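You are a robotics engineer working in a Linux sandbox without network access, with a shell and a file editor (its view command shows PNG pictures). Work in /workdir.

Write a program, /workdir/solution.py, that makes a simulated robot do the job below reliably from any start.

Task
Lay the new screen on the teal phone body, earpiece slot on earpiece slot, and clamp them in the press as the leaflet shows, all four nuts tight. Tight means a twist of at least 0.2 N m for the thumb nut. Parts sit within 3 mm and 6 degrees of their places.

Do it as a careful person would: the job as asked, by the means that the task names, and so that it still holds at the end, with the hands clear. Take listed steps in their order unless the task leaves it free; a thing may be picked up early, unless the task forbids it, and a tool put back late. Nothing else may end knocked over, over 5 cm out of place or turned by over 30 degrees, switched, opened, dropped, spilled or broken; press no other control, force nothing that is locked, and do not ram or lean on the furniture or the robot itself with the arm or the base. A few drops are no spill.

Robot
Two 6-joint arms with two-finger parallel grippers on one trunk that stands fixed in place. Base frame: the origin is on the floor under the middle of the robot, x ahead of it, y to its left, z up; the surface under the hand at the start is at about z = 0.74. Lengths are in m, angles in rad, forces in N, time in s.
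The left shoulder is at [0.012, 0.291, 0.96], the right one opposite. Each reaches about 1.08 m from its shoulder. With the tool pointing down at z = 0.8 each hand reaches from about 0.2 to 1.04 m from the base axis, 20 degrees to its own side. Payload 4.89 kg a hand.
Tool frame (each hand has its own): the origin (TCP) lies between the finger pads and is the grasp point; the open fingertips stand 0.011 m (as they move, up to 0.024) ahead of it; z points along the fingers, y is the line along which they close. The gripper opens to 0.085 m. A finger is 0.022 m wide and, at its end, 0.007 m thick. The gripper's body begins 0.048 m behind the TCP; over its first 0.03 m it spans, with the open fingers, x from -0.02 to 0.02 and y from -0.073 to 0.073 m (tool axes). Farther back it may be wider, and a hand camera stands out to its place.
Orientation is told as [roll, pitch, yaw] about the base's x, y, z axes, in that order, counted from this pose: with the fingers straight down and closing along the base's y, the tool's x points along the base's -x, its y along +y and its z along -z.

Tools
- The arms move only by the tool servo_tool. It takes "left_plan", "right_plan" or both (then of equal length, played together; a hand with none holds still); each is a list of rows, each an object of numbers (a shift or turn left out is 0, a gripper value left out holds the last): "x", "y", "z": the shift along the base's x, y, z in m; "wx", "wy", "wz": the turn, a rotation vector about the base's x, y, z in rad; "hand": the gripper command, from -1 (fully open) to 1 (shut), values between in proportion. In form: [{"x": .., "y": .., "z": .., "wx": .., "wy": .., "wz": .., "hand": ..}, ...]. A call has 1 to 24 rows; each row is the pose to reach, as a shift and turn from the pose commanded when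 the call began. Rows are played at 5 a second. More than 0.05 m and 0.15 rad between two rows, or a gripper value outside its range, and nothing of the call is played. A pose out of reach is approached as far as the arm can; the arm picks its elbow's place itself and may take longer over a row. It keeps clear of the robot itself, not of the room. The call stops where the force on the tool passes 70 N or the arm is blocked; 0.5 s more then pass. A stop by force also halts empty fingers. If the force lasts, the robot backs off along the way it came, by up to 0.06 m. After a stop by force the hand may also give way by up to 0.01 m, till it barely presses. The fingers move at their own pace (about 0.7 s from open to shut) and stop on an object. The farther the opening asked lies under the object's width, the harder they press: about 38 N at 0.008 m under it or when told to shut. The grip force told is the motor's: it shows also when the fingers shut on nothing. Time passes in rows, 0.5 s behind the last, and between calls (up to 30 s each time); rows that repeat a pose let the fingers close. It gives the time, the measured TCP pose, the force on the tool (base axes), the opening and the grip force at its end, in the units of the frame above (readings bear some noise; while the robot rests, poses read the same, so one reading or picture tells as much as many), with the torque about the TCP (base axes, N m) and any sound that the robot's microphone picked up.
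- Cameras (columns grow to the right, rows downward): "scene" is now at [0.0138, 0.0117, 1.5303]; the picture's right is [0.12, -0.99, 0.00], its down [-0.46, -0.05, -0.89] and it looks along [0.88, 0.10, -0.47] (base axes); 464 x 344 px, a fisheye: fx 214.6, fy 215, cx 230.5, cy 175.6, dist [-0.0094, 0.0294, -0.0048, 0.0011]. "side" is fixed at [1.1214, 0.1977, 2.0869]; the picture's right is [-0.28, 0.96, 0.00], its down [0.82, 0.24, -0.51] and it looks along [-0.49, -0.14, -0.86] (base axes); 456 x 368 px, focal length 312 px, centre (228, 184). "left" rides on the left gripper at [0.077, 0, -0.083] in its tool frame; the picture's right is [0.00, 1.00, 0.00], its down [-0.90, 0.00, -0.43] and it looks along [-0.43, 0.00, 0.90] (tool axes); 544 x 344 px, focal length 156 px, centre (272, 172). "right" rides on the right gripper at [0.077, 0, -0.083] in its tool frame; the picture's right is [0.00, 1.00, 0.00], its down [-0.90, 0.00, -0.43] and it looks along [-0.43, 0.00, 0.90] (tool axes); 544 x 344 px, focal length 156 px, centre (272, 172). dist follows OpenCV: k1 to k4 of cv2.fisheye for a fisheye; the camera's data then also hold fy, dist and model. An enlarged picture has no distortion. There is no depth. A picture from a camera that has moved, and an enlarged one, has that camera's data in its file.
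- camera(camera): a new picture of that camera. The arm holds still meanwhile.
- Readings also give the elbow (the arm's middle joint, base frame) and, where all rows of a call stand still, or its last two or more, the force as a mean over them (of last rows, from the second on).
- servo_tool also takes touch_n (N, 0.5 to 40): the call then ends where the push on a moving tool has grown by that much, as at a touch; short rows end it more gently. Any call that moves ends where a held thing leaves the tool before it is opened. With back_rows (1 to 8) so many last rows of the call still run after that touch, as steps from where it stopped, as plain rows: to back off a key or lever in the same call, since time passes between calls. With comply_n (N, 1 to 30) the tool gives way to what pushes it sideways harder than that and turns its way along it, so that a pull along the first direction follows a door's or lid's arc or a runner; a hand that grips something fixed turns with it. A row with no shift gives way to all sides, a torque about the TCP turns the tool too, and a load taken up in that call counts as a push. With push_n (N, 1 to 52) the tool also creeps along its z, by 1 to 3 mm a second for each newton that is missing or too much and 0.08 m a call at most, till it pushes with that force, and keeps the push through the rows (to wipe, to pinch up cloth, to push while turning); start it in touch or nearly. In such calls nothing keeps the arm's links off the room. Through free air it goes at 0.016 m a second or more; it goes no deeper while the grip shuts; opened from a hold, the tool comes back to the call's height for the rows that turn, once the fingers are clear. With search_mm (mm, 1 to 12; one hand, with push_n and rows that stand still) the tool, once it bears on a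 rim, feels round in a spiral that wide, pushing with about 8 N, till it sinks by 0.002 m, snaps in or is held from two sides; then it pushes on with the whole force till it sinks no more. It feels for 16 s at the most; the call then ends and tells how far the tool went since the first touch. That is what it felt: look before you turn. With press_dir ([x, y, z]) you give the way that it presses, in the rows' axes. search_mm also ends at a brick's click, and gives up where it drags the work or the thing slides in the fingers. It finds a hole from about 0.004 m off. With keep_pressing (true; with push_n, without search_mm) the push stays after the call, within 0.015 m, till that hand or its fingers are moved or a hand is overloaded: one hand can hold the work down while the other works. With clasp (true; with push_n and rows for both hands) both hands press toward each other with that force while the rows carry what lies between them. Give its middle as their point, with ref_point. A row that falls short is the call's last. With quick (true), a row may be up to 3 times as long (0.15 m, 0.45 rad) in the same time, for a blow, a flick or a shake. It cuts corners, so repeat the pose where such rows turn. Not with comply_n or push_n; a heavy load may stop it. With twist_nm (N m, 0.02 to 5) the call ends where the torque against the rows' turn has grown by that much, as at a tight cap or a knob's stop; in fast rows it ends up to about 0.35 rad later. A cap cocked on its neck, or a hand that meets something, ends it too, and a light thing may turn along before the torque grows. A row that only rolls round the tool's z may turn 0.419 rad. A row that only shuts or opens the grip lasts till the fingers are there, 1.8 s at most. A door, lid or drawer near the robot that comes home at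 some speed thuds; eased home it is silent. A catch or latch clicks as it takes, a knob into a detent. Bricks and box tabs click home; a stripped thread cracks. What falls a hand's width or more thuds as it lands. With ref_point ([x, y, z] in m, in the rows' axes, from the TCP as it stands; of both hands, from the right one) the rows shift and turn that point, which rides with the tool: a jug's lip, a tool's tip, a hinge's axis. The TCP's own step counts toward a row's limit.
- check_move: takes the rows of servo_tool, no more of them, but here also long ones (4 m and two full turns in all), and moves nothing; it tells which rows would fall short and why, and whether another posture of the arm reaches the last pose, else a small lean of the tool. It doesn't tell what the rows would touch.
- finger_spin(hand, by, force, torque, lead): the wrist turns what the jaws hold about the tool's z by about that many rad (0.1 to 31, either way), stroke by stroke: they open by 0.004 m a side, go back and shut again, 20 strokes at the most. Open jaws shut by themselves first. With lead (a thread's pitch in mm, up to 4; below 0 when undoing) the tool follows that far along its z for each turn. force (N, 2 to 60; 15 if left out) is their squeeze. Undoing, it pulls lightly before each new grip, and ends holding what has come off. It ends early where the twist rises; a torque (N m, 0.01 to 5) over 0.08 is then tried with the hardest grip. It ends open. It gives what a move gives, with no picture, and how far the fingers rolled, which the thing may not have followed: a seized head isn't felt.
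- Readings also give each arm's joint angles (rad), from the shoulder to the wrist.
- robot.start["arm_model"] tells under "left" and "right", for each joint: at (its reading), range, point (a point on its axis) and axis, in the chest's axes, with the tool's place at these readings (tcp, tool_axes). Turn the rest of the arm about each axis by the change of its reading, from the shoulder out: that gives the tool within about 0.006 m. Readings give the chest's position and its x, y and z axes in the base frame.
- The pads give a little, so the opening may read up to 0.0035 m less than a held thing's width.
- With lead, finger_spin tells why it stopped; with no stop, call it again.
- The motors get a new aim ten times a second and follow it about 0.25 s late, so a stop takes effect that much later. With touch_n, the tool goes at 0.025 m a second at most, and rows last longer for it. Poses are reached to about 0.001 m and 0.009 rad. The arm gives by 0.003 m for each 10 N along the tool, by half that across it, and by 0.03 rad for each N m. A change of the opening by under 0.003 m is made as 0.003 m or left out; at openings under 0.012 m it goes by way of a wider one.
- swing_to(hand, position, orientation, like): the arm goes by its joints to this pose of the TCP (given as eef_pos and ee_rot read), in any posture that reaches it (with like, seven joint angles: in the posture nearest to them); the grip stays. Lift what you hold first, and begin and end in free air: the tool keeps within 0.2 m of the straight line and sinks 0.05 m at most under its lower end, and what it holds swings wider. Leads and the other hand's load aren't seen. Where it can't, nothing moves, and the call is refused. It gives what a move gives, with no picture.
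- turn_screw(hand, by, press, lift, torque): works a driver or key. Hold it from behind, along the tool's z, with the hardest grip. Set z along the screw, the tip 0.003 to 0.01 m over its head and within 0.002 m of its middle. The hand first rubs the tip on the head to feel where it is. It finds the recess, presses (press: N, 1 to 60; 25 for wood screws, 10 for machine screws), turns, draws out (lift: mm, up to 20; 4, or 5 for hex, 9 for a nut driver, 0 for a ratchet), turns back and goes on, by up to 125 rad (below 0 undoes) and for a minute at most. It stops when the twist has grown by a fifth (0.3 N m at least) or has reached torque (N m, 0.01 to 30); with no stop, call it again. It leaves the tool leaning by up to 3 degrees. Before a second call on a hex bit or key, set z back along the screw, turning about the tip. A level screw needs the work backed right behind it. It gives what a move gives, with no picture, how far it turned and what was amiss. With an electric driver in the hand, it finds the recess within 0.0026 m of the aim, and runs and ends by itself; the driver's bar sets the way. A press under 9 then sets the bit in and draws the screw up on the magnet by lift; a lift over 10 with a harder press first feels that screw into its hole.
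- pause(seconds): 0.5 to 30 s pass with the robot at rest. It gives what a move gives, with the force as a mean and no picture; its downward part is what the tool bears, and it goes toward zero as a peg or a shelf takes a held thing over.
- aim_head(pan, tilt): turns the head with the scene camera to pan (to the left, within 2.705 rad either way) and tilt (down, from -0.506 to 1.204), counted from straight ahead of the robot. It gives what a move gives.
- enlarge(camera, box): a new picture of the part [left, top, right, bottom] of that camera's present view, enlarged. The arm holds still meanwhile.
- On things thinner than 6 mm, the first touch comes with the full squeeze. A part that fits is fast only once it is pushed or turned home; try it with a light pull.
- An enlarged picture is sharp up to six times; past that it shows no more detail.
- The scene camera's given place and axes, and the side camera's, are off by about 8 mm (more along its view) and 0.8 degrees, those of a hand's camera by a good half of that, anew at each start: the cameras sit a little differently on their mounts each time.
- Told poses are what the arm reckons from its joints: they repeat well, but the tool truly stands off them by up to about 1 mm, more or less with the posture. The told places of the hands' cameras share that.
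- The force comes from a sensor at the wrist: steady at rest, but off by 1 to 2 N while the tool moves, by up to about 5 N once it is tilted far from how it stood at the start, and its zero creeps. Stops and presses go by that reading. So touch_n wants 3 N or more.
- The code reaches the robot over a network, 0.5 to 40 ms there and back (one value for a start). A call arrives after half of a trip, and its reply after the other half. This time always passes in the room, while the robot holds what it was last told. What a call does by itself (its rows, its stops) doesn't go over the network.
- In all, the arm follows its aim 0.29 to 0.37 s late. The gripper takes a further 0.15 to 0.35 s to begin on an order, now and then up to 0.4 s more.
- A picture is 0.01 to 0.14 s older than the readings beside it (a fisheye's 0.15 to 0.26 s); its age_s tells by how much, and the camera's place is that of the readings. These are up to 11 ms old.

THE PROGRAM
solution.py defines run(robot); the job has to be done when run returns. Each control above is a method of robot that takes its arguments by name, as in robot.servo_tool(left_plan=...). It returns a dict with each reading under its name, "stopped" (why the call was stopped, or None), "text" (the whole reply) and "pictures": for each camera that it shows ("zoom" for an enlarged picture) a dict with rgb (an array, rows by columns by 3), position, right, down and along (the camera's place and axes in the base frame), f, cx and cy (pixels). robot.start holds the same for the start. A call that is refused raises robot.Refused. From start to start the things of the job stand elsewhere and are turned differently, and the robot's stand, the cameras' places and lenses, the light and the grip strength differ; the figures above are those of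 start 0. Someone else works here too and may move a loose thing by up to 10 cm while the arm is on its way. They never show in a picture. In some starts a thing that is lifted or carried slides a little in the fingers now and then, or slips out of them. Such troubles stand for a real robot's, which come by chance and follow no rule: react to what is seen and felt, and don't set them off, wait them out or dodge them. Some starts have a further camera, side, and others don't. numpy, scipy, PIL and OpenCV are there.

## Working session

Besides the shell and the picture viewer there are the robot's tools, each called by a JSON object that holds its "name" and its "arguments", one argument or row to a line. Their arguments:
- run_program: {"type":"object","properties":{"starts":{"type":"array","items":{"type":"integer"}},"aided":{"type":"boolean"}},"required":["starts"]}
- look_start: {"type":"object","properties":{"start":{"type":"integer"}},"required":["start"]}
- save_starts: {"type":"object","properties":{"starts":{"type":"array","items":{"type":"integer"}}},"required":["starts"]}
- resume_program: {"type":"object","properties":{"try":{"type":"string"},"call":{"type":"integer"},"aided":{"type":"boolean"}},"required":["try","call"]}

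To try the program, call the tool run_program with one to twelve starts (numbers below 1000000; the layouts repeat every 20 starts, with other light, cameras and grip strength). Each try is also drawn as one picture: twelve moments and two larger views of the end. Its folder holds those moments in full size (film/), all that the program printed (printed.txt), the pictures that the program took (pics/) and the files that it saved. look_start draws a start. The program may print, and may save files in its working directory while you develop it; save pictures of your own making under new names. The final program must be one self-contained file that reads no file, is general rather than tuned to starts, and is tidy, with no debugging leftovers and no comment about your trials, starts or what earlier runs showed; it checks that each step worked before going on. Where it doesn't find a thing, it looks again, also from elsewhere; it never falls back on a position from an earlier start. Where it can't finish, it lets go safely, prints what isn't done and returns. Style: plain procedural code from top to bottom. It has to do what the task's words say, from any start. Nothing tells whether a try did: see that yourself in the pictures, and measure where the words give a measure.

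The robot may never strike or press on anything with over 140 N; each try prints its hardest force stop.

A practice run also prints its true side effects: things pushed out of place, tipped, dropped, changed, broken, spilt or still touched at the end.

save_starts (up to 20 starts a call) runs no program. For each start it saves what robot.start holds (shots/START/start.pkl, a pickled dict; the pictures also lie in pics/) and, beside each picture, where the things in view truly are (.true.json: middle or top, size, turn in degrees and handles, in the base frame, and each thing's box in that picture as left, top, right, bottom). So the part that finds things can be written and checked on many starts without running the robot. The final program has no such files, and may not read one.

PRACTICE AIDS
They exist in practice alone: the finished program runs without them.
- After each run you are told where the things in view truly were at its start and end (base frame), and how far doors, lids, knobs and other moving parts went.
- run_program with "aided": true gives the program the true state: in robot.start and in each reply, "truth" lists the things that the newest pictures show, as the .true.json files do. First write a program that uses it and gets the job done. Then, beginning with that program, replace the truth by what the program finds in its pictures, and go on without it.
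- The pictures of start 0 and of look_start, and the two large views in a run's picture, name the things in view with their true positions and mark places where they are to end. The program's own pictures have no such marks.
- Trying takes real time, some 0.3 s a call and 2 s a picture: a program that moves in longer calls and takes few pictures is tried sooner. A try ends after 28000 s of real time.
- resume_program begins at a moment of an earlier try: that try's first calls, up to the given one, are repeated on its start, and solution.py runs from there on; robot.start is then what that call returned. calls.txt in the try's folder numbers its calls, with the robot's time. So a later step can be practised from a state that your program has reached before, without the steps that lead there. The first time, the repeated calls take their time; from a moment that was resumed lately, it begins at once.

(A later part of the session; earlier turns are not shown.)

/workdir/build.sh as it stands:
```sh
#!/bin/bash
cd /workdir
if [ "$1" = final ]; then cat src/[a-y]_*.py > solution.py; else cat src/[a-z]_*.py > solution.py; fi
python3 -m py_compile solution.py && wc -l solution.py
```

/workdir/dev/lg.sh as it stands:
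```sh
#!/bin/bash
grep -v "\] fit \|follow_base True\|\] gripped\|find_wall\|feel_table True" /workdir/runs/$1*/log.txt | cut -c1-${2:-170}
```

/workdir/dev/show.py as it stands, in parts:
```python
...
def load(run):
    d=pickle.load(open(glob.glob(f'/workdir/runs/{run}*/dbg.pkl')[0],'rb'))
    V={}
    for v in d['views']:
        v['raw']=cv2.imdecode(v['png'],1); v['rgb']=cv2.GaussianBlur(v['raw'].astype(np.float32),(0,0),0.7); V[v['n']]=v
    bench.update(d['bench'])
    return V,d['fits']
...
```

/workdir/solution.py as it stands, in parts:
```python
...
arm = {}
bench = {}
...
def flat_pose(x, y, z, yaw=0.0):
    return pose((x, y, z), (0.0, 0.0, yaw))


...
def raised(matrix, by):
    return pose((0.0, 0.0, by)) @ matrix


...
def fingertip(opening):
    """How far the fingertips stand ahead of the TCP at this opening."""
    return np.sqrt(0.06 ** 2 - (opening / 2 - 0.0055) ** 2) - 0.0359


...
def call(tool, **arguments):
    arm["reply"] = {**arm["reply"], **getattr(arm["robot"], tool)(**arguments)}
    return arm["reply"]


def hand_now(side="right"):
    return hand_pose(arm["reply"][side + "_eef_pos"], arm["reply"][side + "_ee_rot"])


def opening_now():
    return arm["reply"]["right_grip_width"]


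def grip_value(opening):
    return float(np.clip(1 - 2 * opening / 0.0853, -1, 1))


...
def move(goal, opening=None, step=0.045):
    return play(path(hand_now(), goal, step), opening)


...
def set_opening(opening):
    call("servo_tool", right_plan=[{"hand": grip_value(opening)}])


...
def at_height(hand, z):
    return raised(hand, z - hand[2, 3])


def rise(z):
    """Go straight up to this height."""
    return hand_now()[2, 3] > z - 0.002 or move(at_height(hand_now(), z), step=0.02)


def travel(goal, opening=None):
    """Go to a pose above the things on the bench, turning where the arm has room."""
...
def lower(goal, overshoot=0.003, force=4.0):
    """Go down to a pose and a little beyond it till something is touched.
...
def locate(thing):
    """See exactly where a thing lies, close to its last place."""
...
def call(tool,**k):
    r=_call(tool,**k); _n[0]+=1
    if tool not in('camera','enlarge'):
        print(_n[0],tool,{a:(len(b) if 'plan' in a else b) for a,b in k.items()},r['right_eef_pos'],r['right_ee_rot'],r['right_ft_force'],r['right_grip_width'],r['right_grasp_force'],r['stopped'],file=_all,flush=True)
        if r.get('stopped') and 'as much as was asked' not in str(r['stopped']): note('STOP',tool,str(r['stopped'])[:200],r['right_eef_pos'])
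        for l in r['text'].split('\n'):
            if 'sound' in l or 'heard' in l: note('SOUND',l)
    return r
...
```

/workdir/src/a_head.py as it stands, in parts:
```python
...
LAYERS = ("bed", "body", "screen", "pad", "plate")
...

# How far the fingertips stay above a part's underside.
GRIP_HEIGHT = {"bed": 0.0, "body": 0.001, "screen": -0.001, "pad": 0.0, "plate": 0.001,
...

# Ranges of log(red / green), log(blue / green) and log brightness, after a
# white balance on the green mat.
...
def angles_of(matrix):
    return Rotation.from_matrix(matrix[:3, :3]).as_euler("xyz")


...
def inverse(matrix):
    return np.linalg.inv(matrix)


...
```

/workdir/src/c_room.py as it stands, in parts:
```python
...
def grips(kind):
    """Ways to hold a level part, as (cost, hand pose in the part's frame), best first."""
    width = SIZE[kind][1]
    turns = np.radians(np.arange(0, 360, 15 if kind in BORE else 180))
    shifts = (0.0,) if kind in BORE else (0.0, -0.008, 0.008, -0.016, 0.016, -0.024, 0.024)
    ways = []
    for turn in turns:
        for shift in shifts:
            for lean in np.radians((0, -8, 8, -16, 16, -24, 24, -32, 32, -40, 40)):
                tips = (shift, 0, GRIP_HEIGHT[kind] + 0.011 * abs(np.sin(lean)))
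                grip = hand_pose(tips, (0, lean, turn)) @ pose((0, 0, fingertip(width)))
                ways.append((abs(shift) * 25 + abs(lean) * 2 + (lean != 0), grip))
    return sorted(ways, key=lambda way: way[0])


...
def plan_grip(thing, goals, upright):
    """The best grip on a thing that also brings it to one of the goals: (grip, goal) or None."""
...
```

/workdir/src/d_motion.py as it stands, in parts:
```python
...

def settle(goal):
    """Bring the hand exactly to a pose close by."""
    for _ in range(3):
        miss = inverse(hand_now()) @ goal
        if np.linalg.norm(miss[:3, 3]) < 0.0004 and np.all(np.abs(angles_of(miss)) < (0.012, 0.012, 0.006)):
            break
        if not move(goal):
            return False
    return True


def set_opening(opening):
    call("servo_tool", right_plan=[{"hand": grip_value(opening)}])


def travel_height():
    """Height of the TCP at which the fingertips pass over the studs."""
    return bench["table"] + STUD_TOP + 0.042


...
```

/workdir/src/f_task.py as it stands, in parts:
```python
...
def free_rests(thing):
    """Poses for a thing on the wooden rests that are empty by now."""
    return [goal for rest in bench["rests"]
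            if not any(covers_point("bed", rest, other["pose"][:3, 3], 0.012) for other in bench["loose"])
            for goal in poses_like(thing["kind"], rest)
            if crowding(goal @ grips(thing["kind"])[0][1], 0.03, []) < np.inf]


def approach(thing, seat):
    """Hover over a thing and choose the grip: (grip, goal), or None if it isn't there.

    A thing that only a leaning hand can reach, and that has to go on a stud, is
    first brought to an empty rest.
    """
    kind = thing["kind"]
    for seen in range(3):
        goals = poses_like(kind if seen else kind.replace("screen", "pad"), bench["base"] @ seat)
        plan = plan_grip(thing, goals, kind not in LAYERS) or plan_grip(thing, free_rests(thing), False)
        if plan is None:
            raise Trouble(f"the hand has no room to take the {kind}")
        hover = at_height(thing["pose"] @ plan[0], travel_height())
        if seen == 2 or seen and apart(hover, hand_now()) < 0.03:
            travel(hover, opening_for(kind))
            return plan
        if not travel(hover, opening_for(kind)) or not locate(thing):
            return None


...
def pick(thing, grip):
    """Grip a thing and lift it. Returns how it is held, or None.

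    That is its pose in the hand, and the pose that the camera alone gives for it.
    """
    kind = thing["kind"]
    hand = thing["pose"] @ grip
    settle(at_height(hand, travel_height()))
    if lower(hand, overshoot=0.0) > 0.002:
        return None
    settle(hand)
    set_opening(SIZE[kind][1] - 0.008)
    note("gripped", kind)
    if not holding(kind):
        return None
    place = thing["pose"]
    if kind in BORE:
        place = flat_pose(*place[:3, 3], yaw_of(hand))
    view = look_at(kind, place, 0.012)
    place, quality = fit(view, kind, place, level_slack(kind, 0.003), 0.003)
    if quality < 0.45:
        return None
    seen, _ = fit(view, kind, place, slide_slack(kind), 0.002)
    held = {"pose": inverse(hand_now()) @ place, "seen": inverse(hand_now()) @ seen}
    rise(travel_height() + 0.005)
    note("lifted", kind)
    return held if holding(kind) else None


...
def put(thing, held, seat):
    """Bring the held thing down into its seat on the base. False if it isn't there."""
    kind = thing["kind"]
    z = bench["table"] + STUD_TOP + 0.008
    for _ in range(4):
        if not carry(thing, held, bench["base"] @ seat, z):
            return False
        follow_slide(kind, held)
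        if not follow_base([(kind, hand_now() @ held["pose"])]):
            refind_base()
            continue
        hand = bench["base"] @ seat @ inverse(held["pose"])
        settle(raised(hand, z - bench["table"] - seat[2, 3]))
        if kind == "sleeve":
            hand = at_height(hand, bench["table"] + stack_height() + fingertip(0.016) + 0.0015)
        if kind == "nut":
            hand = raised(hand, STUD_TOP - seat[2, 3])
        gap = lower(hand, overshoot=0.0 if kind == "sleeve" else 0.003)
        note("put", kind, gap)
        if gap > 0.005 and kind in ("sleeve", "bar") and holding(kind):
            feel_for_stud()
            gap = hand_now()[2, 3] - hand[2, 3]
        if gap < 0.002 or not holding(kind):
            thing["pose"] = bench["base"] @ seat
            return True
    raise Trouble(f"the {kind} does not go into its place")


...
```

View /workdir/m1.png

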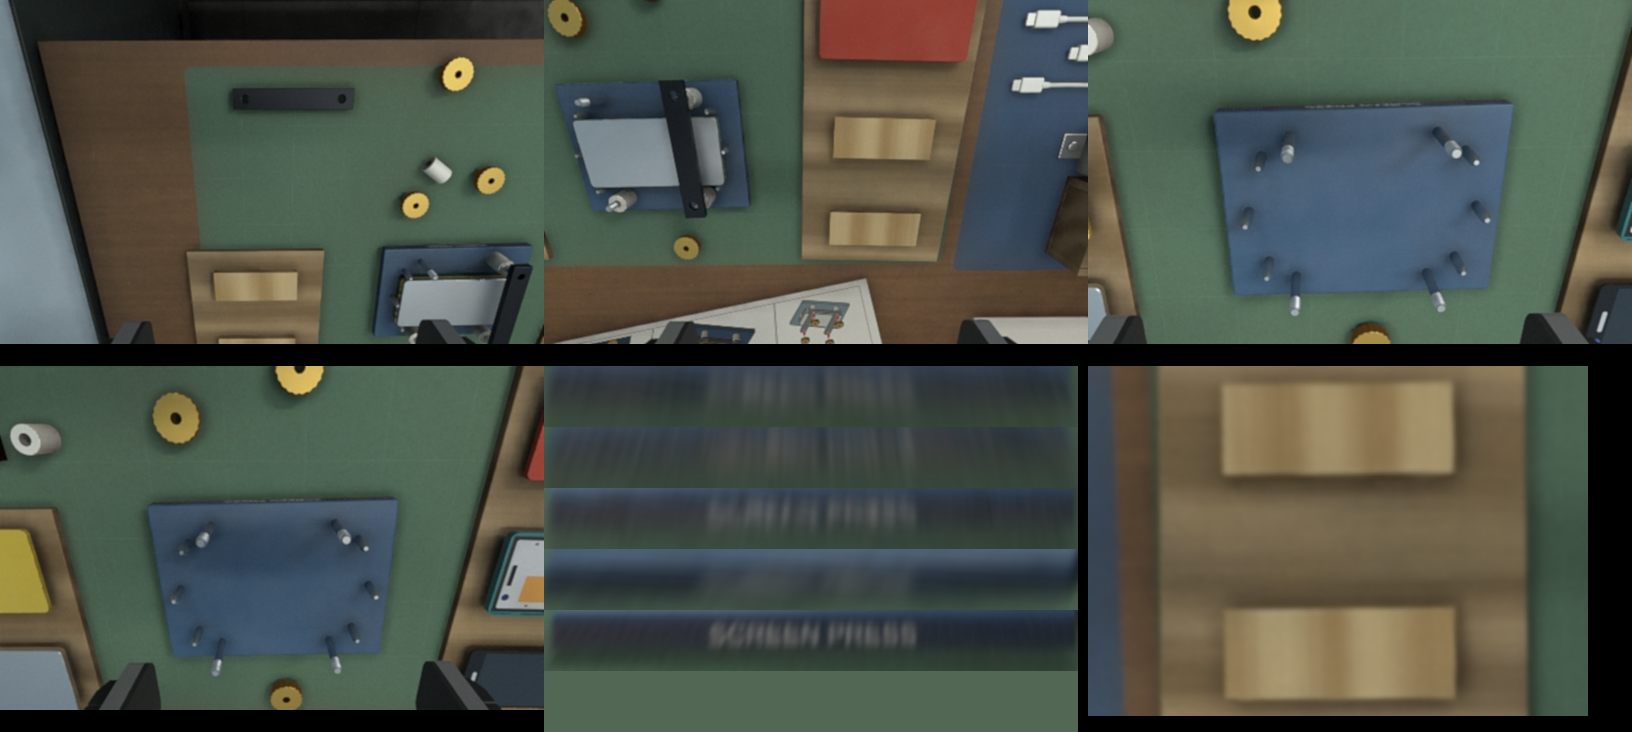

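```bash
cd /workdir; cat > dev/mkexp.py <<'E'
"""usage: mkexp.py run exp.py [placed count] -> solution.py that restores bench from that run and runs exp()"""
import sys,pickle,glob,numpy as np
d=pickle.load(open(glob.glob(f'/workdir/runs/{sys.argv[1]}*/dbg.pkl')[0],'rb'))
st={'bench':d['bench'],'camera':np.linalg.inv(d['views'][0]['hand'])@d['views'][0]['camera']}
src=''.join(open(f).read() for f in sorted(glob.glob('/workdir/src/[a-z]_*.py')))
src+=f'''
_state=_pk.loads({pickle.dumps(st)!r})
{open(sys.argv[2]).read()}
def _run(robot):
    arm.update(robot=robot,reply=robot.start,camera=_state['camera']); bench.update(_state['bench'])
    if 'right' not in robot.start.get('pictures',{{}}):
        robot.start.setdefault('pictures',{{}})['right']=robot.camera(camera='right')['pictures']['right']
    if 'right_eef_pos' not in robot.start: call('pause',seconds=0.5)
    exp()
'''
open('/workdir/solution.py','w').write(src)
E
cat > dev/e1.py <<'E'
def exp():
    thing={'kind':'screen','pose':flat_pose(0.7,0.015,bench['table']+0.016,np.radians(-90))}
    locate(thing)
    def hand_for(depth): return thing['pose']@flat_pose(0,0,fingertip(0.056)-depth,np.pi)
    for w in (0.05,0.04):
        set_opening(w); w=opening_now()
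        g=lower(thing['pose']@flat_pose(0,0,fingertip(w)+0.002,np.pi),overshoot=0.005); print('top touch',w,round(g*1000,1),arm['reply']['right_ft_force']); rise(0.79)
    for depth,steps,under in ((0.004,1,0.008),(0.003,1,0.008),(0.002,4,0.005),(0.002,1,0.008),(0.001,4,0.005),(0.0,4,0.005),(0.0,4,0.004),(0.001,1,0.008)):
        travel(at_height(hand_for(0),0.835),0.066)
        if not locate(thing): print('lost'); return
        h=hand_for(depth); lower(h,overshoot=0); z=hand_now()[2,3]
        call('servo_tool',right_plan=[{'hand':grip_value(w)} for w in np.linspace(0.066,0.056-under,steps+1)[1:]]+[{}]*2)
        a=(opening_now(),arm['reply']['right_grasp_force'],arm['reply']['right_ft_force'][2])
        move(raised(hand_now(),0.002)); b=opening_now(); move(raised(hand_now(),-0.002))
        print(depth,steps,under,'true depth',round((depth+h[2,3]-z)*1000,1),a,b)
        set_opening(0.066)
E
python3 dev/mkexp.py 011 dev/e1.py
```

```text
(no output)
```

{"name": "resume_program", "arguments": {
  "try": "011_start26",
  "call": 74,
  "aided": true
}}

```text
start 26: the program ran to its end; ended at 209 s after 72 calls; force stops 0; side effects: none; picture: runs/012_start26/film.png
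truly, at the start (base frame, m): press base middle [0.627, -0.181, 0.766], turned -97.0 degrees; silicone bed middle [0.52, 0.015, 0.758], turned -90.0 degrees; bare phone body middle [0.61, 0.015, 0.76], turned -90.0 degrees; new screen middle [0.7, 0.015, 0.757], turned -90.0 degrees; soft pad middle [0.62, -0.399, 0.758], turned -72.0 degrees; pressure plate middle [0.705, -0.371, 0.759], turned -72.0 degrees; clamp bar middle [0.465, -0.398, 0.744], turned -20.0 degrees; clamp bar middle [0.525, -0.343, 0.744], turned -2.0 degrees; stop sleeve middle [0.477, -0.295, 0.751], turned 53.0 degrees; stop sleeve middle [0.531, -0.158, 0.751], turned -51.0 degrees; stop sleeve middle [0.767, 0.012, 0.751], turned 22.0 degrees; stop sleeve middle [0.527, -0.223, 0.751], turned 119.0 degrees; thumb nut middle [0.487, -0.159, 0.747], turned 112.0 degrees; thumb nut middle [0.728, -0.205, 0.747], turned 102.0 degrees; thumb nut middle [0.434, -0.093, 0.747], turned 78.0 degrees; thumb nut middle [0.445, 0.051, 0.747], turned -162.0 degrees
truly, at the end (base frame, m): press base middle [0.627, -0.181, 0.766], turned -97.0 degrees; silicone bed middle [0.626, -0.181, 0.756], turned -97.0 degrees; bare phone body middle [0.627, -0.181, 0.762], turned -97.0 degrees; new screen middle [0.701, 0.017, 0.757], turned -91.0 degrees; soft pad middle [0.62, -0.399, 0.758], turned -72.0 degrees; pressure plate middle [0.705, -0.371, 0.759], turned -72.0 degrees; clamp bar middle [0.465, -0.398, 0.744], turned -20.0 degrees; clamp bar middle [0.525, -0.343, 0.744], turned -2.0 degrees; stop sleeve middle [0.477, -0.295, 0.751], turned 53.0 degrees; stop sleeve middle [0.531, -0.158, 0.751], turned -51.0 degrees; stop sleeve middle [0.767, 0.012, 0.751], turned 22.0 degrees; stop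 sleeve middle [0.527, -0.223, 0.751], turned 119.0 degrees; thumb nut middle [0.487, -0.159, 0.747], turned 112.0 degrees; thumb nut middle [0.728, -0.205, 0.747], turned 102.0 degrees; thumb nut middle [0.434, -0.093, 0.747], turned 78.0 degrees; thumb nut middle [0.445, 0.051, 0.747], turned -162.0 degrees
top touch 0.0506 -0.0 [0.2, -0.2, 0.9]
top touch 0.0397 0.1 [0.1, 0.1, 1.3]
0.004 1 0.008 true depth 4.1 (0.0557, 20.7, 0.4) 0.0557
0.003 1 0.008 true depth 3.3 (0.056, 20.8, 0.4) 0.056
0.002 4 0.005 true depth 1.8 (0.056, 11.8, -0.1) 0.056
0.002 1 0.008 true depth 2.3 (0.0557, 19.5, 1.0) 0.0557
0.001 4 0.005 true depth 1.0 (0.0557, 11.3, 0.5) 0.0496
0.0 4 0.005 true depth 0.5 (0.0557, 11.4, 0.1) 0.0496
0.0 4 0.004 true depth 0.1 (0.0528, 2.2, 3.3) 0.0525
0.001 1 0.008 true depth 1.0 (0.0557, 20.5, 0.2) 0.0483
```

```bash
cd /workdir; python3 - <<'E'
p='src/a_head.py'; s=open(p).read()
old=s[s.index('# How far the fingertips stay'):s.index('# Ranges of')]
s=s.replace(old,'''# How far the fingertips stay above a part's underside. They are rounded, so
# they have to reach below the thin parts, which overhang their rests.
GRIP_HEIGHT = {"bed": -0.0025, "body": 0.0, "screen": -0.0035, "pad": -0.0025, "plate": -0.001,
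               "sleeve": 0.012, "bar": 0.001, "nut": 0.003}

''')
open(p,'w').write(s)
p='src/d_motion.py'; s=open(p).read()
old=s[s.index('def settle'):s.index('def set_opening')]
s=s.replace(old,'''def settle(goal, within):
    """Bring the hand closer to a pose that it has nearly reached."""
    for _ in range(3):
        miss = inverse(hand_now()) @ goal
        if np.linalg.norm(miss[:3, 3]) < within and np.abs(angles_of(miss)).max() < 16 * within:
            break
        move(goal)


''')
open(p,'w').write(s)
p='src/c_room.py'; s=open(p).read()
s=s.replace('GRIP_HEIGHT[kind] + 0.011 * abs(np.sin(lean)))','GRIP_HEIGHT[kind] + (0.007 if kind in LAYERS else 0.011) * abs(np.sin(lean)))')
open(p,'w').write(s)
p='src/f_task.py'; s=open(p).read()
s=s.replace('''    settle(at_height(hand, travel_height()))
    if lower(hand, overshoot=0.0) > 0.002:
        return None
    settle(hand)
''','''    if lower(hand, overshoot=0.0) > 0.002:
        return None
    settle(hand, 0.0009)
''')
s=s.replace('''        settle(raised(hand, z - bench["table"] - seat[2, 3]))
''','''        settle(raised(hand, z - 0.004 - bench["table"] - seat[2, 3]), 0.0005)
        if kind in LAYERS:
            hand = raised(hand, -GRIP_HEIGHT[kind])
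''')
s=s.replace('overshoot=0.0 if kind == "sleeve" else 0.003','overshoot=0.003 if kind in ("bar", "nut") else 0.0')
s=s.replace('''        plan = plan_grip(thing, goals, kind not in LAYERS) or plan_grip(thing, free_rests(thing), False)
''','''        plan = plan_grip(thing, goals, True) or plan_grip(thing, free_rests(thing), False)
        if plan is None and kind in LAYERS:
            plan = plan_grip(thing, goals, False)
''').replace('''A thing that only a leaning hand can reach, and that has to go on a stud, is
    first brought to an empty rest.''','''A thing that only a leaning hand can reach is first brought to an empty rest.''')
open(p,'w').write(s)
E
./build.sh
```

```text
1143 solution.py
```

{"name": "run_program", "arguments": {
  "starts": [26],
  "aided": true
}}

```text
start 26: the program ran to its end; ended at 333 s after 239 calls; force stops 0; side effects: sp stop0 is still touched; picture: runs/013_start26/film.png
truly, at the start (base frame, m): press base middle [0.627, -0.181, 0.766], turned -97.0 degrees; silicone bed middle [0.52, 0.015, 0.758], turned -90.0 degrees; bare phone body middle [0.61, 0.015, 0.76], turned -90.0 degrees; new screen middle [0.7, 0.015, 0.757], turned -90.0 degrees; soft pad middle [0.62, -0.399, 0.758], turned -72.0 degrees; pressure plate middle [0.705, -0.371, 0.759], turned -72.0 degrees; clamp bar middle [0.465, -0.398, 0.744], turned -20.0 degrees; clamp bar middle [0.525, -0.343, 0.744], turned -2.0 degrees; stop sleeve middle [0.477, -0.295, 0.751], turned 53.0 degrees; stop sleeve middle [0.531, -0.158, 0.751], turned -51.0 degrees; stop sleeve middle [0.767, 0.012, 0.751], turned 22.0 degrees; stop sleeve middle [0.527, -0.223, 0.751], turned 119.0 degrees; thumb nut middle [0.487, -0.159, 0.747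], turned 112.0 degrees; thumb nut middle [0.728, -0.205, 0.747], turned 102.0 degrees; thumb nut middle [0.434, -0.093, 0.747], turned 78.0 degrees; thumb nut middle [0.445, 0.051, 0.747], turned -162.0 degrees
truly, at the end (base frame, m): press base middle [0.626, -0.181, 0.766], turned -97.0 degrees; silicone bed middle [0.626, -0.182, 0.756], turned -97.0 degrees; bare phone body middle [0.626, -0.182, 0.762], turned -97.0 degrees; new screen middle [0.627, -0.182, 0.765], turned -97.0 degrees; soft pad middle [0.626, -0.182, 0.768], turned 83.0 degrees; pressure plate middle [0.627, -0.175, 0.776], turned 83.0 degrees; clamp bar middle [0.465, -0.398, 0.744], turned -20.0 degrees; clamp bar middle [0.525, -0.343, 0.744], turned -2.0 degrees; stop sleeve middle [0.665, -0.228, 0.977], turned 61.0 degrees; stop sleeve middle [0.517, 0.013, 0.767], turned -31.0 degrees; stop sleeve middle [0.767, 0.012, 0.751], turned 22.0 degrees; stop sleeve middle [0.666, -0.226, 0.765], turned 138.0 degrees; thumb nut middle [0.487, -0.159, 0.747], turned 112.0 degrees; thumb nut middle [0.728, -0.205, 0.747], turned 102.0 degrees; thumb nut middle [0.434, -0.093, 0.747], turned 78.0 degrees; thumb nut middle [0.445, 0.051, 0.747], turned -162.0 degrees
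Not done: the sleeve does not go into its place
```

```bash
cd /workdir; dev/lg.sh 013 330 | grep -v "plan \|lifted" | cut -d'|' -f1
```

```text
[20 t34] calibrate True [-0.0025 -0.0009  0.0079  0.0044  0.012   0.0022] 
[22 t37] label 62.8401 36.0333 
[30 t44] survey bed518,14 bod608,17 scr698,14 pad620,-400 pla704,-370 bar464,-397 bar524,-341 nut433,-94 nut727,-205 nut445,51 nut486,-159 sle526,-223 sle476,-294 sle530,-157 sle767,12 
[40 t63] slide bed 1.0 0.5386 [-0.3    -0.0601 -0.3344] 
[44 t67] put bed 0.0145 
[47 t69] slide bed 1.0 0.5548 [-0.3143 -0.0237 -0.3396] 
[52 t74] put bed 0.0148 
[55 t76] slide bed 1.0278 0.4206 [-0.2279 -0.0397 -0.2635] 
[58 t80] put bed 0.0012 
[61 t83] is_seated bed True 
[70 t94] slide body 1.0 0.0291 [-0.0039  0.0071 -0.0036] 
[75 t101] put body -0.0 
[78 t104] is_seated body True 
[87 t116] slide screen 0.9897 0.1083 [ 0.0669 -0.0161 -0.0786] 
[90 t119] put screen -0.0001 
[93 t122] is_seated screen True 
[104 t142] slide pad 1.0 0.4605 [ 0.2985 -0.0785 -0.2429] 
[109 t148] put pad -0.0006 
[112 t150] is_seated pad True 
[123 t170] slide plate 0.9114 4.4807 [ 4.7319 -0.0479 -0.0117] 
[126 t174] put plate 0.0019 
[129 t176] is_seated plate True 
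[138 t188] slide sleeve 0.7742 0.3443 [ 0.8261  0.0401 -1.6089] 
[143 t194] put sleeve -0.0006 
[146 t196] is_seated sleeve False 
[166 t226] slide sleeve 0.8594 0.0324 [ 0.0195  0.0015 -0.1176] 
[170 t231] put sleeve 0.0003 
[173 t233] is_seated sleeve False 
[201 t267] survey bar464,-397 bar524,-341 nut434,-93 nut486,-159 nut727,-204 nut444,52 sle476,-294 sle522,16 sle766,13 sle651,197 
[210 t281] slide sleeve 0.8308 0.3399 [ 0.5194 -0.0256 -1.2998] 
[214 t285] put sleeve 0.0107 
[215 t290] STOP servo_tool stopped in row 3 (right hand): it sank and bears again, or is held from two sides; the commanded pose is now the measured one [0.6649, -0.2277, 0.813] 
[215 t290] search stopped in row 3 (right hand): it sank and bears again, or is held from two sides; the commanded pose is now the measured one 
[218 t292] slide sleeve 0.8769 0.3604 [-0.0378 -0.0636  0.5509] 
[222 t296] put sleeve 0.01 
[223 t307] STOP servo_tool stopped in row 3 (right hand): it sank and bears again, or is held from two sides; the commanded pose is now the measured one [0.6654, -0.2268, 0.8118] 
[223 t307] search stopped in row 3 (right hand): it sank and bears again, or is held from two sides; the commanded pose is now the measured one 
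[226 t309] slide sleeve 0.7778 0.7762 [-0.6917 -0.0688  0.5518] 
[230 t313] put sleeve 0.0089 
[231 t320] STOP servo_tool stopped in row 3 (right hand): it sank and bears again, or is held from two sides; the commanded pose is now the measured one [0.6645, -0.2261, 0.8116] 
[231 t320] search stopped in row 3 (right hand): it sank and bears again, or is held from two sides; the commanded pose is now the measured one 
[234 t322] slide sleeve 0.7742 0.3454 [-0.2026  0.0058  0.0724] 
[237 t325] put sleeve 0.0089 
[238 t330] STOP servo_tool stopped in row 3 (right hand): it sank and bears again, or is held from two sides; the commanded pose is now the measured one [0.6651, -0.2274, 0.8115] 
[238 t330] search stopped in row 3 (right hand): it sank and bears again, or is held from two sides; the commanded pose is now the measured one 
```

```bash
cd /workdir && ls . src dev runs && wc -l src/*.py && cat src/a_head.py src/b_vision.py
```

```text
.:
__pycache__
build.sh
dev
m1.png
m2.png
m_scene.png
pics
runs
shots
solution.py
src
start0
summ.py

dev:
ba0.py
colstat.py
common.py
e1.py
exp_head.py
lg.sh
lib0.py
mkexp.py
mont.py
show.py
t_cal.py
t_det.py
t_fit.py
t_model.py
t_nut.py
t_orth.py
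t_prof.py
t_refit.py
t_room.py
vis0.py
walls.py

runs:
002_start0
003_start0
004_start0
005_start20
005_start21
005_start22
005_start23
005_start24
005_start25
005_start26
005_start27
005_start28
005_start29
005_start30
005_start31
006_start22
007_start22
008_start22
009_start22
010_start22
011_start26
012_start26
013_start26

src:
a_head.py
b_vision.py
c_room.py
d_motion.py
e_survey.py
f_task.py
z_debug.py
  135 src/a_head.py
  257 src/b_vision.py
  122 src/c_room.py
  123 src/d_motion.py
  163 src/e_survey.py
  291 src/f_task.py
   52 src/z_debug.py
 1143 total
"""Lay a new screen on a phone body and clamp both in the screen press.

The right arm does the work and finds everything with its hand camera.
A pose is a 4 x 4 matrix. A part's origin is the middle of its underside and
its x runs along its length, toward the earpiece on the body and the screen.
The hand's origin is the TCP; its z points up the wrist, its fingers close
along its y, and its camera stands out along its -x.
"""
import cv2
import numpy as np
from scipy import fft, ndimage
from scipy.optimize import least_squares
from scipy.spatial.transform import Rotation

# Length, width and height of the parts.
SIZE = {
    "base": (0.160, 0.116, 0.014),
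    "bed": (0.124, 0.059, 0.004),
    "body": (0.124, 0.059, 0.007),
    "screen": (0.121, 0.056, 0.002),
    "pad": (0.124, 0.059, 0.004),
    "plate": (0.124, 0.059, 0.006),
    "sleeve": (0.016, 0.016, 0.023),
    "bar": (0.110, 0.018, 0.008),
    "nut": (0.026, 0.026, 0.014),
}
LAYERS = ("bed", "body", "screen", "pad", "plate")
COUNT = {**dict.fromkeys(LAYERS, 1), "bar": 2, "nut": 4, "sleeve": 4}
BORE = {"sleeve": 0.0035, "nut": 0.0033}
BEVEL = {"screen": 0.0002, "plate": 0.0005, "sleeve": 0.0002, "bar": 0.0002, "nut": 0.00025}
RIM_HEIGHT = {"sleeve": 0.023, "nut": 0.008}
STUDS = ((0.040, 0.0445), (-0.040, -0.0445), (0.040, -0.0445), (-0.040, 0.0445))
STUD_TOP = 0.053
SLOT = 0.0532
BOARD_HEIGHT, REST_HEIGHT = 0.008, 0.016

# How far the fingertips stay above a part's underside. They are rounded, so
# they have to reach below the thin parts, which overhang their rests.
GRIP_HEIGHT = {"bed": -0.0025, "body": 0.0, "screen": -0.0035, "pad": -0.0025, "plate": -0.001,
               "sleeve": 0.012, "bar": 0.001, "nut": 0.003}

# Ranges of log(red / green), log(blue / green) and log brightness, after a
# white balance on the green mat.
COLOUR = {
    "mat": ((-0.30, -0.11), (-0.29, -0.11), (-0.9, 0.5)),
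    "wood": ((0.10, 0.55), (-0.45, -0.15), (-1.0, 0.5)),
    "paper": ((-0.08, 0.12), (-0.15, 0.08), (-0.1, 2.0)),
    "orange": ((0.12, 0.50), (-1.20, -0.35), (-0.3, 2.0)),
    "base": ((-0.40, -0.07), (0.06, 0.36), (-1.2, 0.6)),
    "bed": ((0.50, 1.40), (-0.45, 0.10), (-1.6, 0.6)),
    "body": ((-1.20, -0.22), (-0.12, 0.20), (-1.6, 0.6)),
    "screen": ((-0.32, 0.08), (-0.06, 0.30), (-3.5, -0.15)),
    "pad": ((-0.12, 0.32), (-1.50, -0.50), (-0.6, 2.0)),
    "plate": ((-0.14, 0.08), (-0.09, 0.14), (-0.15, 2.0)),
    "sleeve": ((-0.08, 0.10), (-0.14, 0.08), (0.0, 2.0)),
    "bar": ((-0.20, 0.12), (-0.07, 0.20), (-3.5, -0.15)),
    "nut": ((-0.12, 0.42), (-1.50, -0.40), (-0.5, 2.0)),
    "nut in glare": ((-0.14, 0.13), (-0.70, -0.10), (0.40, 2.0)),
}

# Mixes of red, green and blue that are higher on a part than around it.
CONTRAST = {"base": (0.0, -1.5, 1.5), "bed": (1.0, -1.0, 0.0), "pad": (0.5, 0.5, -1.0),
            "body": (0.6, 0.6, 0.6), "screen": (-0.6, -0.6, -0.6)}

# The right arm: first joint, link lengths and offsets.
SHOULDER = np.array([0.06, -0.42, 0.96])
ARM_LENGTH, ARM_OFFSET, WRIST_LINK, HAND_LENGTH = 0.817, 0.134, 0.1, 0.242
WIDEST = 0.085

# The robot with its last reply, and what the program has learnt about the bench.
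arm = {}
bench = {}


class Trouble(Exception):
    """A step that could not be done."""


# ---------------------------------------------------------------- geometry

def pose(position, rotation=(0.0, 0.0, 0.0)):
    """Pose from a position and a rotation vector."""
    matrix = np.eye(4)
    matrix[:3, :3] = Rotation.from_rotvec(rotation).as_matrix()
    matrix[:3, 3] = position
    return matrix


def flat_pose(x, y, z, yaw=0.0):
    return pose((x, y, z), (0.0, 0.0, yaw))


def hand_pose(position, angles=(0.0, 0.0, 0.0)):
    """Pose from a position and roll, pitch and yaw."""
    return pose(position, Rotation.from_euler("xyz", angles).as_rotvec())


def angles_of(matrix):
    return Rotation.from_matrix(matrix[:3, :3]).as_euler("xyz")


def raised(matrix, by):
    return pose((0.0, 0.0, by)) @ matrix


def tilt_of(matrix):
    return np.arccos(np.clip(matrix[2, 2], -1, 1))


def apply(matrix, points):
    return np.asarray(points, float) @ matrix[:3, :3].T + matrix[:3, 3]


def inverse(matrix):
    return np.linalg.inv(matrix)


def yaw_of(matrix):
    return np.arctan2(matrix[1, 0], matrix[0, 0])


def wrap(angle, period=2 * np.pi):
    return (angle + period / 2) % period - period / 2


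def apart(a, b):
    """Level distance between two poses."""
    return np.linalg.norm(a[:2, 3] - b[:2, 3])


def fingertip(opening):
    """How far the fingertips stand ahead of the TCP at this opening."""
    return np.sqrt(0.06 ** 2 - (opening / 2 - 0.0055) ** 2) - 0.0359


# ------------------------------------------------------------------ vision

def told_camera(picture):
    matrix = pose(picture["position"])
    matrix[:3, :3] = np.column_stack([picture[k] for k in ("right", "down", "along")])
    return matrix


def true_camera(view, mount=None):
    mount = bench["mount"] if mount is None else mount
    return view["camera"] @ pose(mount[:3], mount[3:])


def project(view, points, mount=None):
    local = apply(inverse(true_camera(view, mount)), points)
    return local[..., :2] / np.maximum(local[..., 2:], 1e-3) * view["f"] + view["centre"]


def make_view(picture, hand, opening):
    return {"rgb": cv2.GaussianBlur(picture["rgb"].astype(np.float32), (0, 0), 0.7),
            "camera": hand @ arm["camera"], "hand": hand, "opening": opening,
            "f": picture["f"], "centre": np.array([picture["cx"], picture["cy"]]) - 0.5}


def sample(view, pixels):
    pixels = np.clip(pixels, -9, 9999).astype(np.float32)
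    return cv2.remap(view["rgb"], pixels[..., 0], pixels[..., 1], cv2.INTER_LINEAR,
                     borderMode=cv2.BORDER_REPLICATE)


def visible(view, points, margin=0.001, covers=()):
    """Which points are in the picture and behind neither the gripper nor a covering part."""
    pixels = project(view, points)
    height, width = view["rgb"].shape[:2]
    seen = np.all((pixels > 3) & (pixels < (width - 4, height - 4)), axis=-1)
    camera = true_camera(view)[:3, 3]
    eye = apply(inverse(view["hand"]), camera)
    ray = apply(inverse(view["hand"]), points) - eye
    for side in (-0.012, 0.0, 0.012):
        share = (side - eye[0]) / np.maximum(ray[..., 0], 1e-6)
        out = np.abs(eye[1] + share * ray[..., 1]) - view["opening"] / 2
        up = fingertip(view["opening"]) + eye[2] + share * ray[..., 2]
        finger = (up > -margin) & (out > -margin) & (out < 0.009 + margin + 0.6 * up)
        seen &= ~((share < 1) & (finger | (up > 0.04)))
    for kind, place in covers:
        half = np.array(SIZE[kind]) / 2
        eye = apply(inverse(place), camera)
        ray = apply(inverse(place), points) - eye + 1e-9
        low, high = (((0, 0, half[2]) + sign * (half + margin) - eye) / ray for sign in (-1, 1))
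        enters, leaves = np.minimum(low, high).max(axis=-1), np.maximum(low, high).min(axis=-1)
        seen &= (enters > leaves) | (enters > 0.97)
    return seen


def tones(rgb):
    logs = np.log(rgb + 4.0)
    red, green, blue = logs[..., 0], logs[..., 1], logs[..., 2]
    return np.stack([red - green, blue - green, green], axis=-1) - bench["white"]


def likeness(tone, colour):
    """How well each tone fits a colour, from 0 to 1."""
    low, high = np.array(COLOUR[colour]).T
    inside = np.minimum(tone - low, high - tone) / (0.06, 0.06, 0.3)
    like = np.clip(inside + 0.5, 0, 1).min(axis=-1).astype(np.float32)
    return np.maximum(like, likeness(tone, "nut in glare")) if colour == "nut" else like


def balance_white(view):
    """Take the colour cast and the brightness from the green mat."""
    tone = (tones(view["rgb"]) + bench["white"]).reshape(-1, 3)
    green = tone[(tone[:, 0] < -0.1) & (tone[:, 1] < -0.06) & (tone[:, 2] > 3.7)]
    if len(green) < 500:
        return False
    bench["white"] = np.median(green, axis=0) + (0.2, 0.2, 0.0)
    return True


def plan_view(view, middle, half, z, step):
    """The picture laid onto a level plane: points, tones and what is seen."""
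    xs = np.arange(-half[0], half[0], step) + middle[0]
    ys = np.arange(-half[1], half[1], step) + middle[1]
    points = np.stack(np.broadcast_arrays(xs[:, None], ys[None, :], z), axis=-1)
    return points, tones(sample(view, project(view, points))), visible(view, points, 0.003)


def patches(kind, x, y):
    """A part's looks from above, as (mask, colour, weight) over part coordinates."""
    length, width, _ = SIZE[kind]
    if kind in BORE:
        radius = np.hypot(x, y)
        ring = (radius > BORE[kind] + 0.0008) & (radius < width / 2 - 0.0008)
        around = (radius > width / 2 + 0.0015) & (radius < width / 2 + 0.005)
        return [(ring, kind, 1.0), (around, kind, -0.8), (radius < 0.002, kind, -0.35)]
    edge = np.maximum(np.abs(x) - length / 2, np.abs(y) - width / 2)
    if kind == "body":
        battery = (np.abs(x + 0.008) < 0.024) & (np.abs(y) < 0.017)
        chip = (np.abs(x - 0.035) < 0.007) & (np.abs(y - 0.011) < 0.007)
        frame = (edge < -0.006) & (np.abs(x + 0.008) > 0.032) & ~chip
        return [(battery, "screen", 0.35), (chip, "orange", 0.35), (frame, "plate", 0.45),
                (battery, "plate", -0.3), (frame, "screen", -0.3), (battery, "orange", -0.4),
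                (edge < 0, "wood", -0.4)]
    ends = np.abs(x) > length / 2
    around = (edge > 0.002) & (edge < 0.007)
    return [(edge < -0.001, kind, 1.0), (around & ends, kind, -0.5), (around & ~ends, kind, -0.6)]


def detect(view, kind, middle, half, floor):
    """Places where a level part may lie on this floor, as (score, pose), best first."""
    length, width, height = SIZE[kind]
    step = 0.001 if kind in BORE else 0.002 if kind == "bar" else 0.003
    cells = int((np.hypot(length, width) / 2 + 0.008) / step)
    points, tone, seen = plan_view(view, middle, np.add(half, cells * step), floor + height, step)
    x, y = np.mgrid[cells:-cells - 1:-1, cells:-cells - 1:-1] * step
    shape = [fft.next_fast_len(n, True) for n in seen.shape]
    spectra = {colour: fft.rfft2(likeness(tone, colour) * seen, shape)
               for _, colour, _ in patches(kind, x, y)}
    spectra["unseen"] = fft.rfft2((~seen).astype(np.float32), shape)
    points = points[cells:-cells, cells:-cells]
    yaws = [0.0] if kind in BORE else np.radians(np.arange(0, 360 if kind == "body" else 180, 5))
    scores = []
    for yaw in yaws:
        kernels = {colour: np.zeros(x.shape, np.float32) for colour in spectra}
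        along, across = x * np.cos(yaw) + y * np.sin(yaw), y * np.cos(yaw) - x * np.sin(yaw)
        for mask, colour, weight in patches(kind, along, across):
            kernels[colour] += weight * mask / mask.sum()
            kernels["unseen"] += 0.5 * min(weight, 0) * mask / mask.sum()
        total = sum(spectra[colour] * fft.rfft2(kernels[colour], shape) for colour in spectra)
        scores.append(fft.irfft2(total, shape)[2 * cells:seen.shape[0], 2 * cells:seen.shape[1]])
    scores = np.array(scores)
    best, found = scores.max(axis=0), []
    while best.max() > 0.35 and len(found) < 12:
        i, j = np.unravel_index(best.argmax(), best.shape)
        found.append((best[i, j], flat_pose(*points[i, j, :2], floor, yaws[scores[:, i, j].argmax()])))
        local = np.abs(apply(inverse(found[-1][1]), points))
        best[(local[..., 0] < 0.7 * length + 0.006) & (local[..., 1] < 0.7 * width + 0.004)] = 0
    return found


def circle(x, radius, z, count):
    """Points on a circle and their outward normals; a negative radius makes it a hole."""
    turn = np.linspace(0, 2 * np.pi, count, endpoint=False)
    out = np.column_stack([np.cos(turn), np.sin(turn), 0 * turn])
    return np.hstack([out * radius + (x, 0, z), out])


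def rectangle(x, length, width, z, corner, sign=1):
    """Points on a rectangle's sides and their normals; sign -1 makes it a hole."""
    rim = []
    for axis, (extent, span) in enumerate(((length, width), (width, length))):
        for side in (-1, 1):
            for offset in np.linspace(corner - span / 2, span / 2 - corner, max(12, int(span / 0.003))):
                if span > 2 * corner:
                    rim.append(np.r_[np.roll([side * extent / 2, offset], axis) + (x, 0), z,
                                     np.roll([side * sign, 0], axis), 0])
    return np.array(rim)


def outline(kind, place, eye):
    """Points on the edges by which a part is told, and their normals, in its own frame."""
    length, width, height = SIZE[kind] - np.array([2, 2, 0]) * BEVEL.get(kind, 0.0)
    eye = apply(inverse(place), eye)
    if kind == "body":
        rim = np.vstack([rectangle(0, 0.1128, 0.0488, height, 0.002),
                         rectangle(-0.0081, 0.054, 0.0384, height, 0.002, -1)])
        return rim[:, :3], rim[:, 3:]
    if kind in BORE:
        rim = circle(0, width / 2, height, 40)
    else:
        rim = rectangle(0, length, width, height, 0.006 if kind in LAYERS else 0.002)
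    facing = np.sum((eye - rim[:, :3]) * rim[:, 3:], axis=1) / np.linalg.norm(eye - rim[:, :3], axis=1)
    if kind in BORE:
        foot = rim[facing > 0.3] - (0, 0, RIM_HEIGHT[kind], 0, 0, 0)
        rim = np.vstack([rim, foot, circle(0, -BORE[kind], height, 20)])
    elif kind == "bar":
        rim = np.vstack([rim[facing < 0.03]] + [circle(x, -0.0037, height, 20) for x in (-0.0445, 0.0445)])
    elif kind == "base":
        rim = rim[facing < 0.2] - (0, 0, 0.0008, 0, 0, 0)
    elif kind != "plate":
        rim[facing > 0, 2] = 0.0
    if kind == "screen":
        rim = np.vstack([rim, rectangle(SLOT, 0.0036, 0.0165, height, 0.003, -1)])
    return rim[:, :3], rim[:, 3:]


def find_edges(view, kind, place, reach, covers=()):
    """Edges within reach of a part's outline: model points, pixels, normals, scales."""
    eye = true_camera(view)[:3, 3]
    points, normals = outline(kind, place, eye)
    keep = visible(view, apply(place, points), covers=covers)
    points, normals = points[keep], normals[keep]
    if not len(points):
        return points, np.zeros((0, 2)), np.zeros((0, 2)), np.zeros(0)
    pixels = project(view, apply(place, points))
    along = project(view, apply(place, points + 1e-4 * np.cross((0, 0, 1), normals))) - pixels
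    along /= np.linalg.norm(along, axis=1, keepdims=True)
    out = along[:, ::-1] * (1, -1)
    outward = np.sum((project(view, apply(place, points + 1e-4 * normals)) - pixels) * out, axis=1)
    out *= np.sign(outward)[:, None]
    scale = view["f"] / apply(inverse(true_camera(view)), apply(place, points))[:, 2]
    window = np.maximum(reach * scale, 1.5)[:, None]
    steps = np.arange(-int(window.max() + 4) * 2, int(window.max() + 4) * 2 + 1) * 0.5
    line = pixels[:, None] + steps[None, :, None] * out[:, None]
    rgb = np.mean([sample(view, line + k * along[:, None]) for k in (-1.5, 0, 1.5)], axis=0)
    drop = np.roll(rgb, 1, axis=1) - np.roll(rgb, -1, axis=1)
    drop /= np.exp([bench["white"][0], 0.0, bench["white"][1]])
    slope = drop @ CONTRAST[kind] if kind in CONTRAST else np.linalg.norm(drop, axis=2)
    slope = np.maximum(slope, 0)
    before, after = np.roll(slope, 1, axis=1), np.roll(slope, -1, axis=1)
    like = likeness(tones(rgb), "plate" if kind == "body" else kind)
    inside = np.maximum(np.roll(like, 3, axis=1), np.roll(like, 5, axis=1))
    outside = np.roll(like, -5, axis=1)
    score = slope / (slope + 12) * (0.15 + inside) * (1 - 0.4 * outside)
    score *= (slope >= before) & (slope > after) & (slope > 3) & (np.abs(steps) < window)
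    score *= np.exp(-0.7 * (steps / window) ** 2)
    rows, best = np.arange(len(points)), score.argmax(axis=1)
    left, peak, right = before[rows, best], slope[rows, best], after[rows, best]
    shift = steps[best] + 0.25 * (left - right) / np.minimum(left - 2 * peak + right, -1e-6)
    good = score[rows, best] > 0.06
    return points[good], (pixels + shift[:, None] * out)[good], out[good], scale[good]


def edge_errors(view, place, edges, mount=None):
    """Distances, in mm, between an outline and the edges found for it."""
    points, pixels, out, scale = edges
    return np.sum((project(view, apply(place, points), mount) - pixels) * out, axis=1) / scale * 1000


def fit(view, kind, place, slack, reach=0.004, covers=()):
    """Refine a part's pose on the edges in a picture.

    slack is how far it may be off along and about its own axes. Returns the pose
    and the share of the visible outline that has an edge right on it.
    """
    slack = np.array(slack, float)
    free = np.flatnonzero(slack)

    def moved(values):
        change = np.zeros(6)
        change[free] = values * slack[free]
        return place @ pose(change[:3], change[3:])

    values = np.zeros(len(free))
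    for window in (reach, reach / 2, 0.001, 0.0006):
        edges = find_edges(view, kind, moved(values), window, covers)
        if len(edges[0]) < 12:
            return place, 0.0
        values = least_squares(
            lambda v: np.r_[edge_errors(view, moved(v), edges) / (window * 200), v],
            values, loss="cauchy", xtol=1e-4).x
    fitted = moved(values)
    points, _ = outline(kind, fitted, true_camera(view)[:3, 3])
    expected = max(visible(view, apply(fitted, points), covers=covers).sum(), 0.4 * len(points))
    tolerance = np.maximum(0.45, 600 / edges[3])
    return fitted, np.sum(np.abs(edge_errors(view, fitted, edges)) < tolerance) / expected
```

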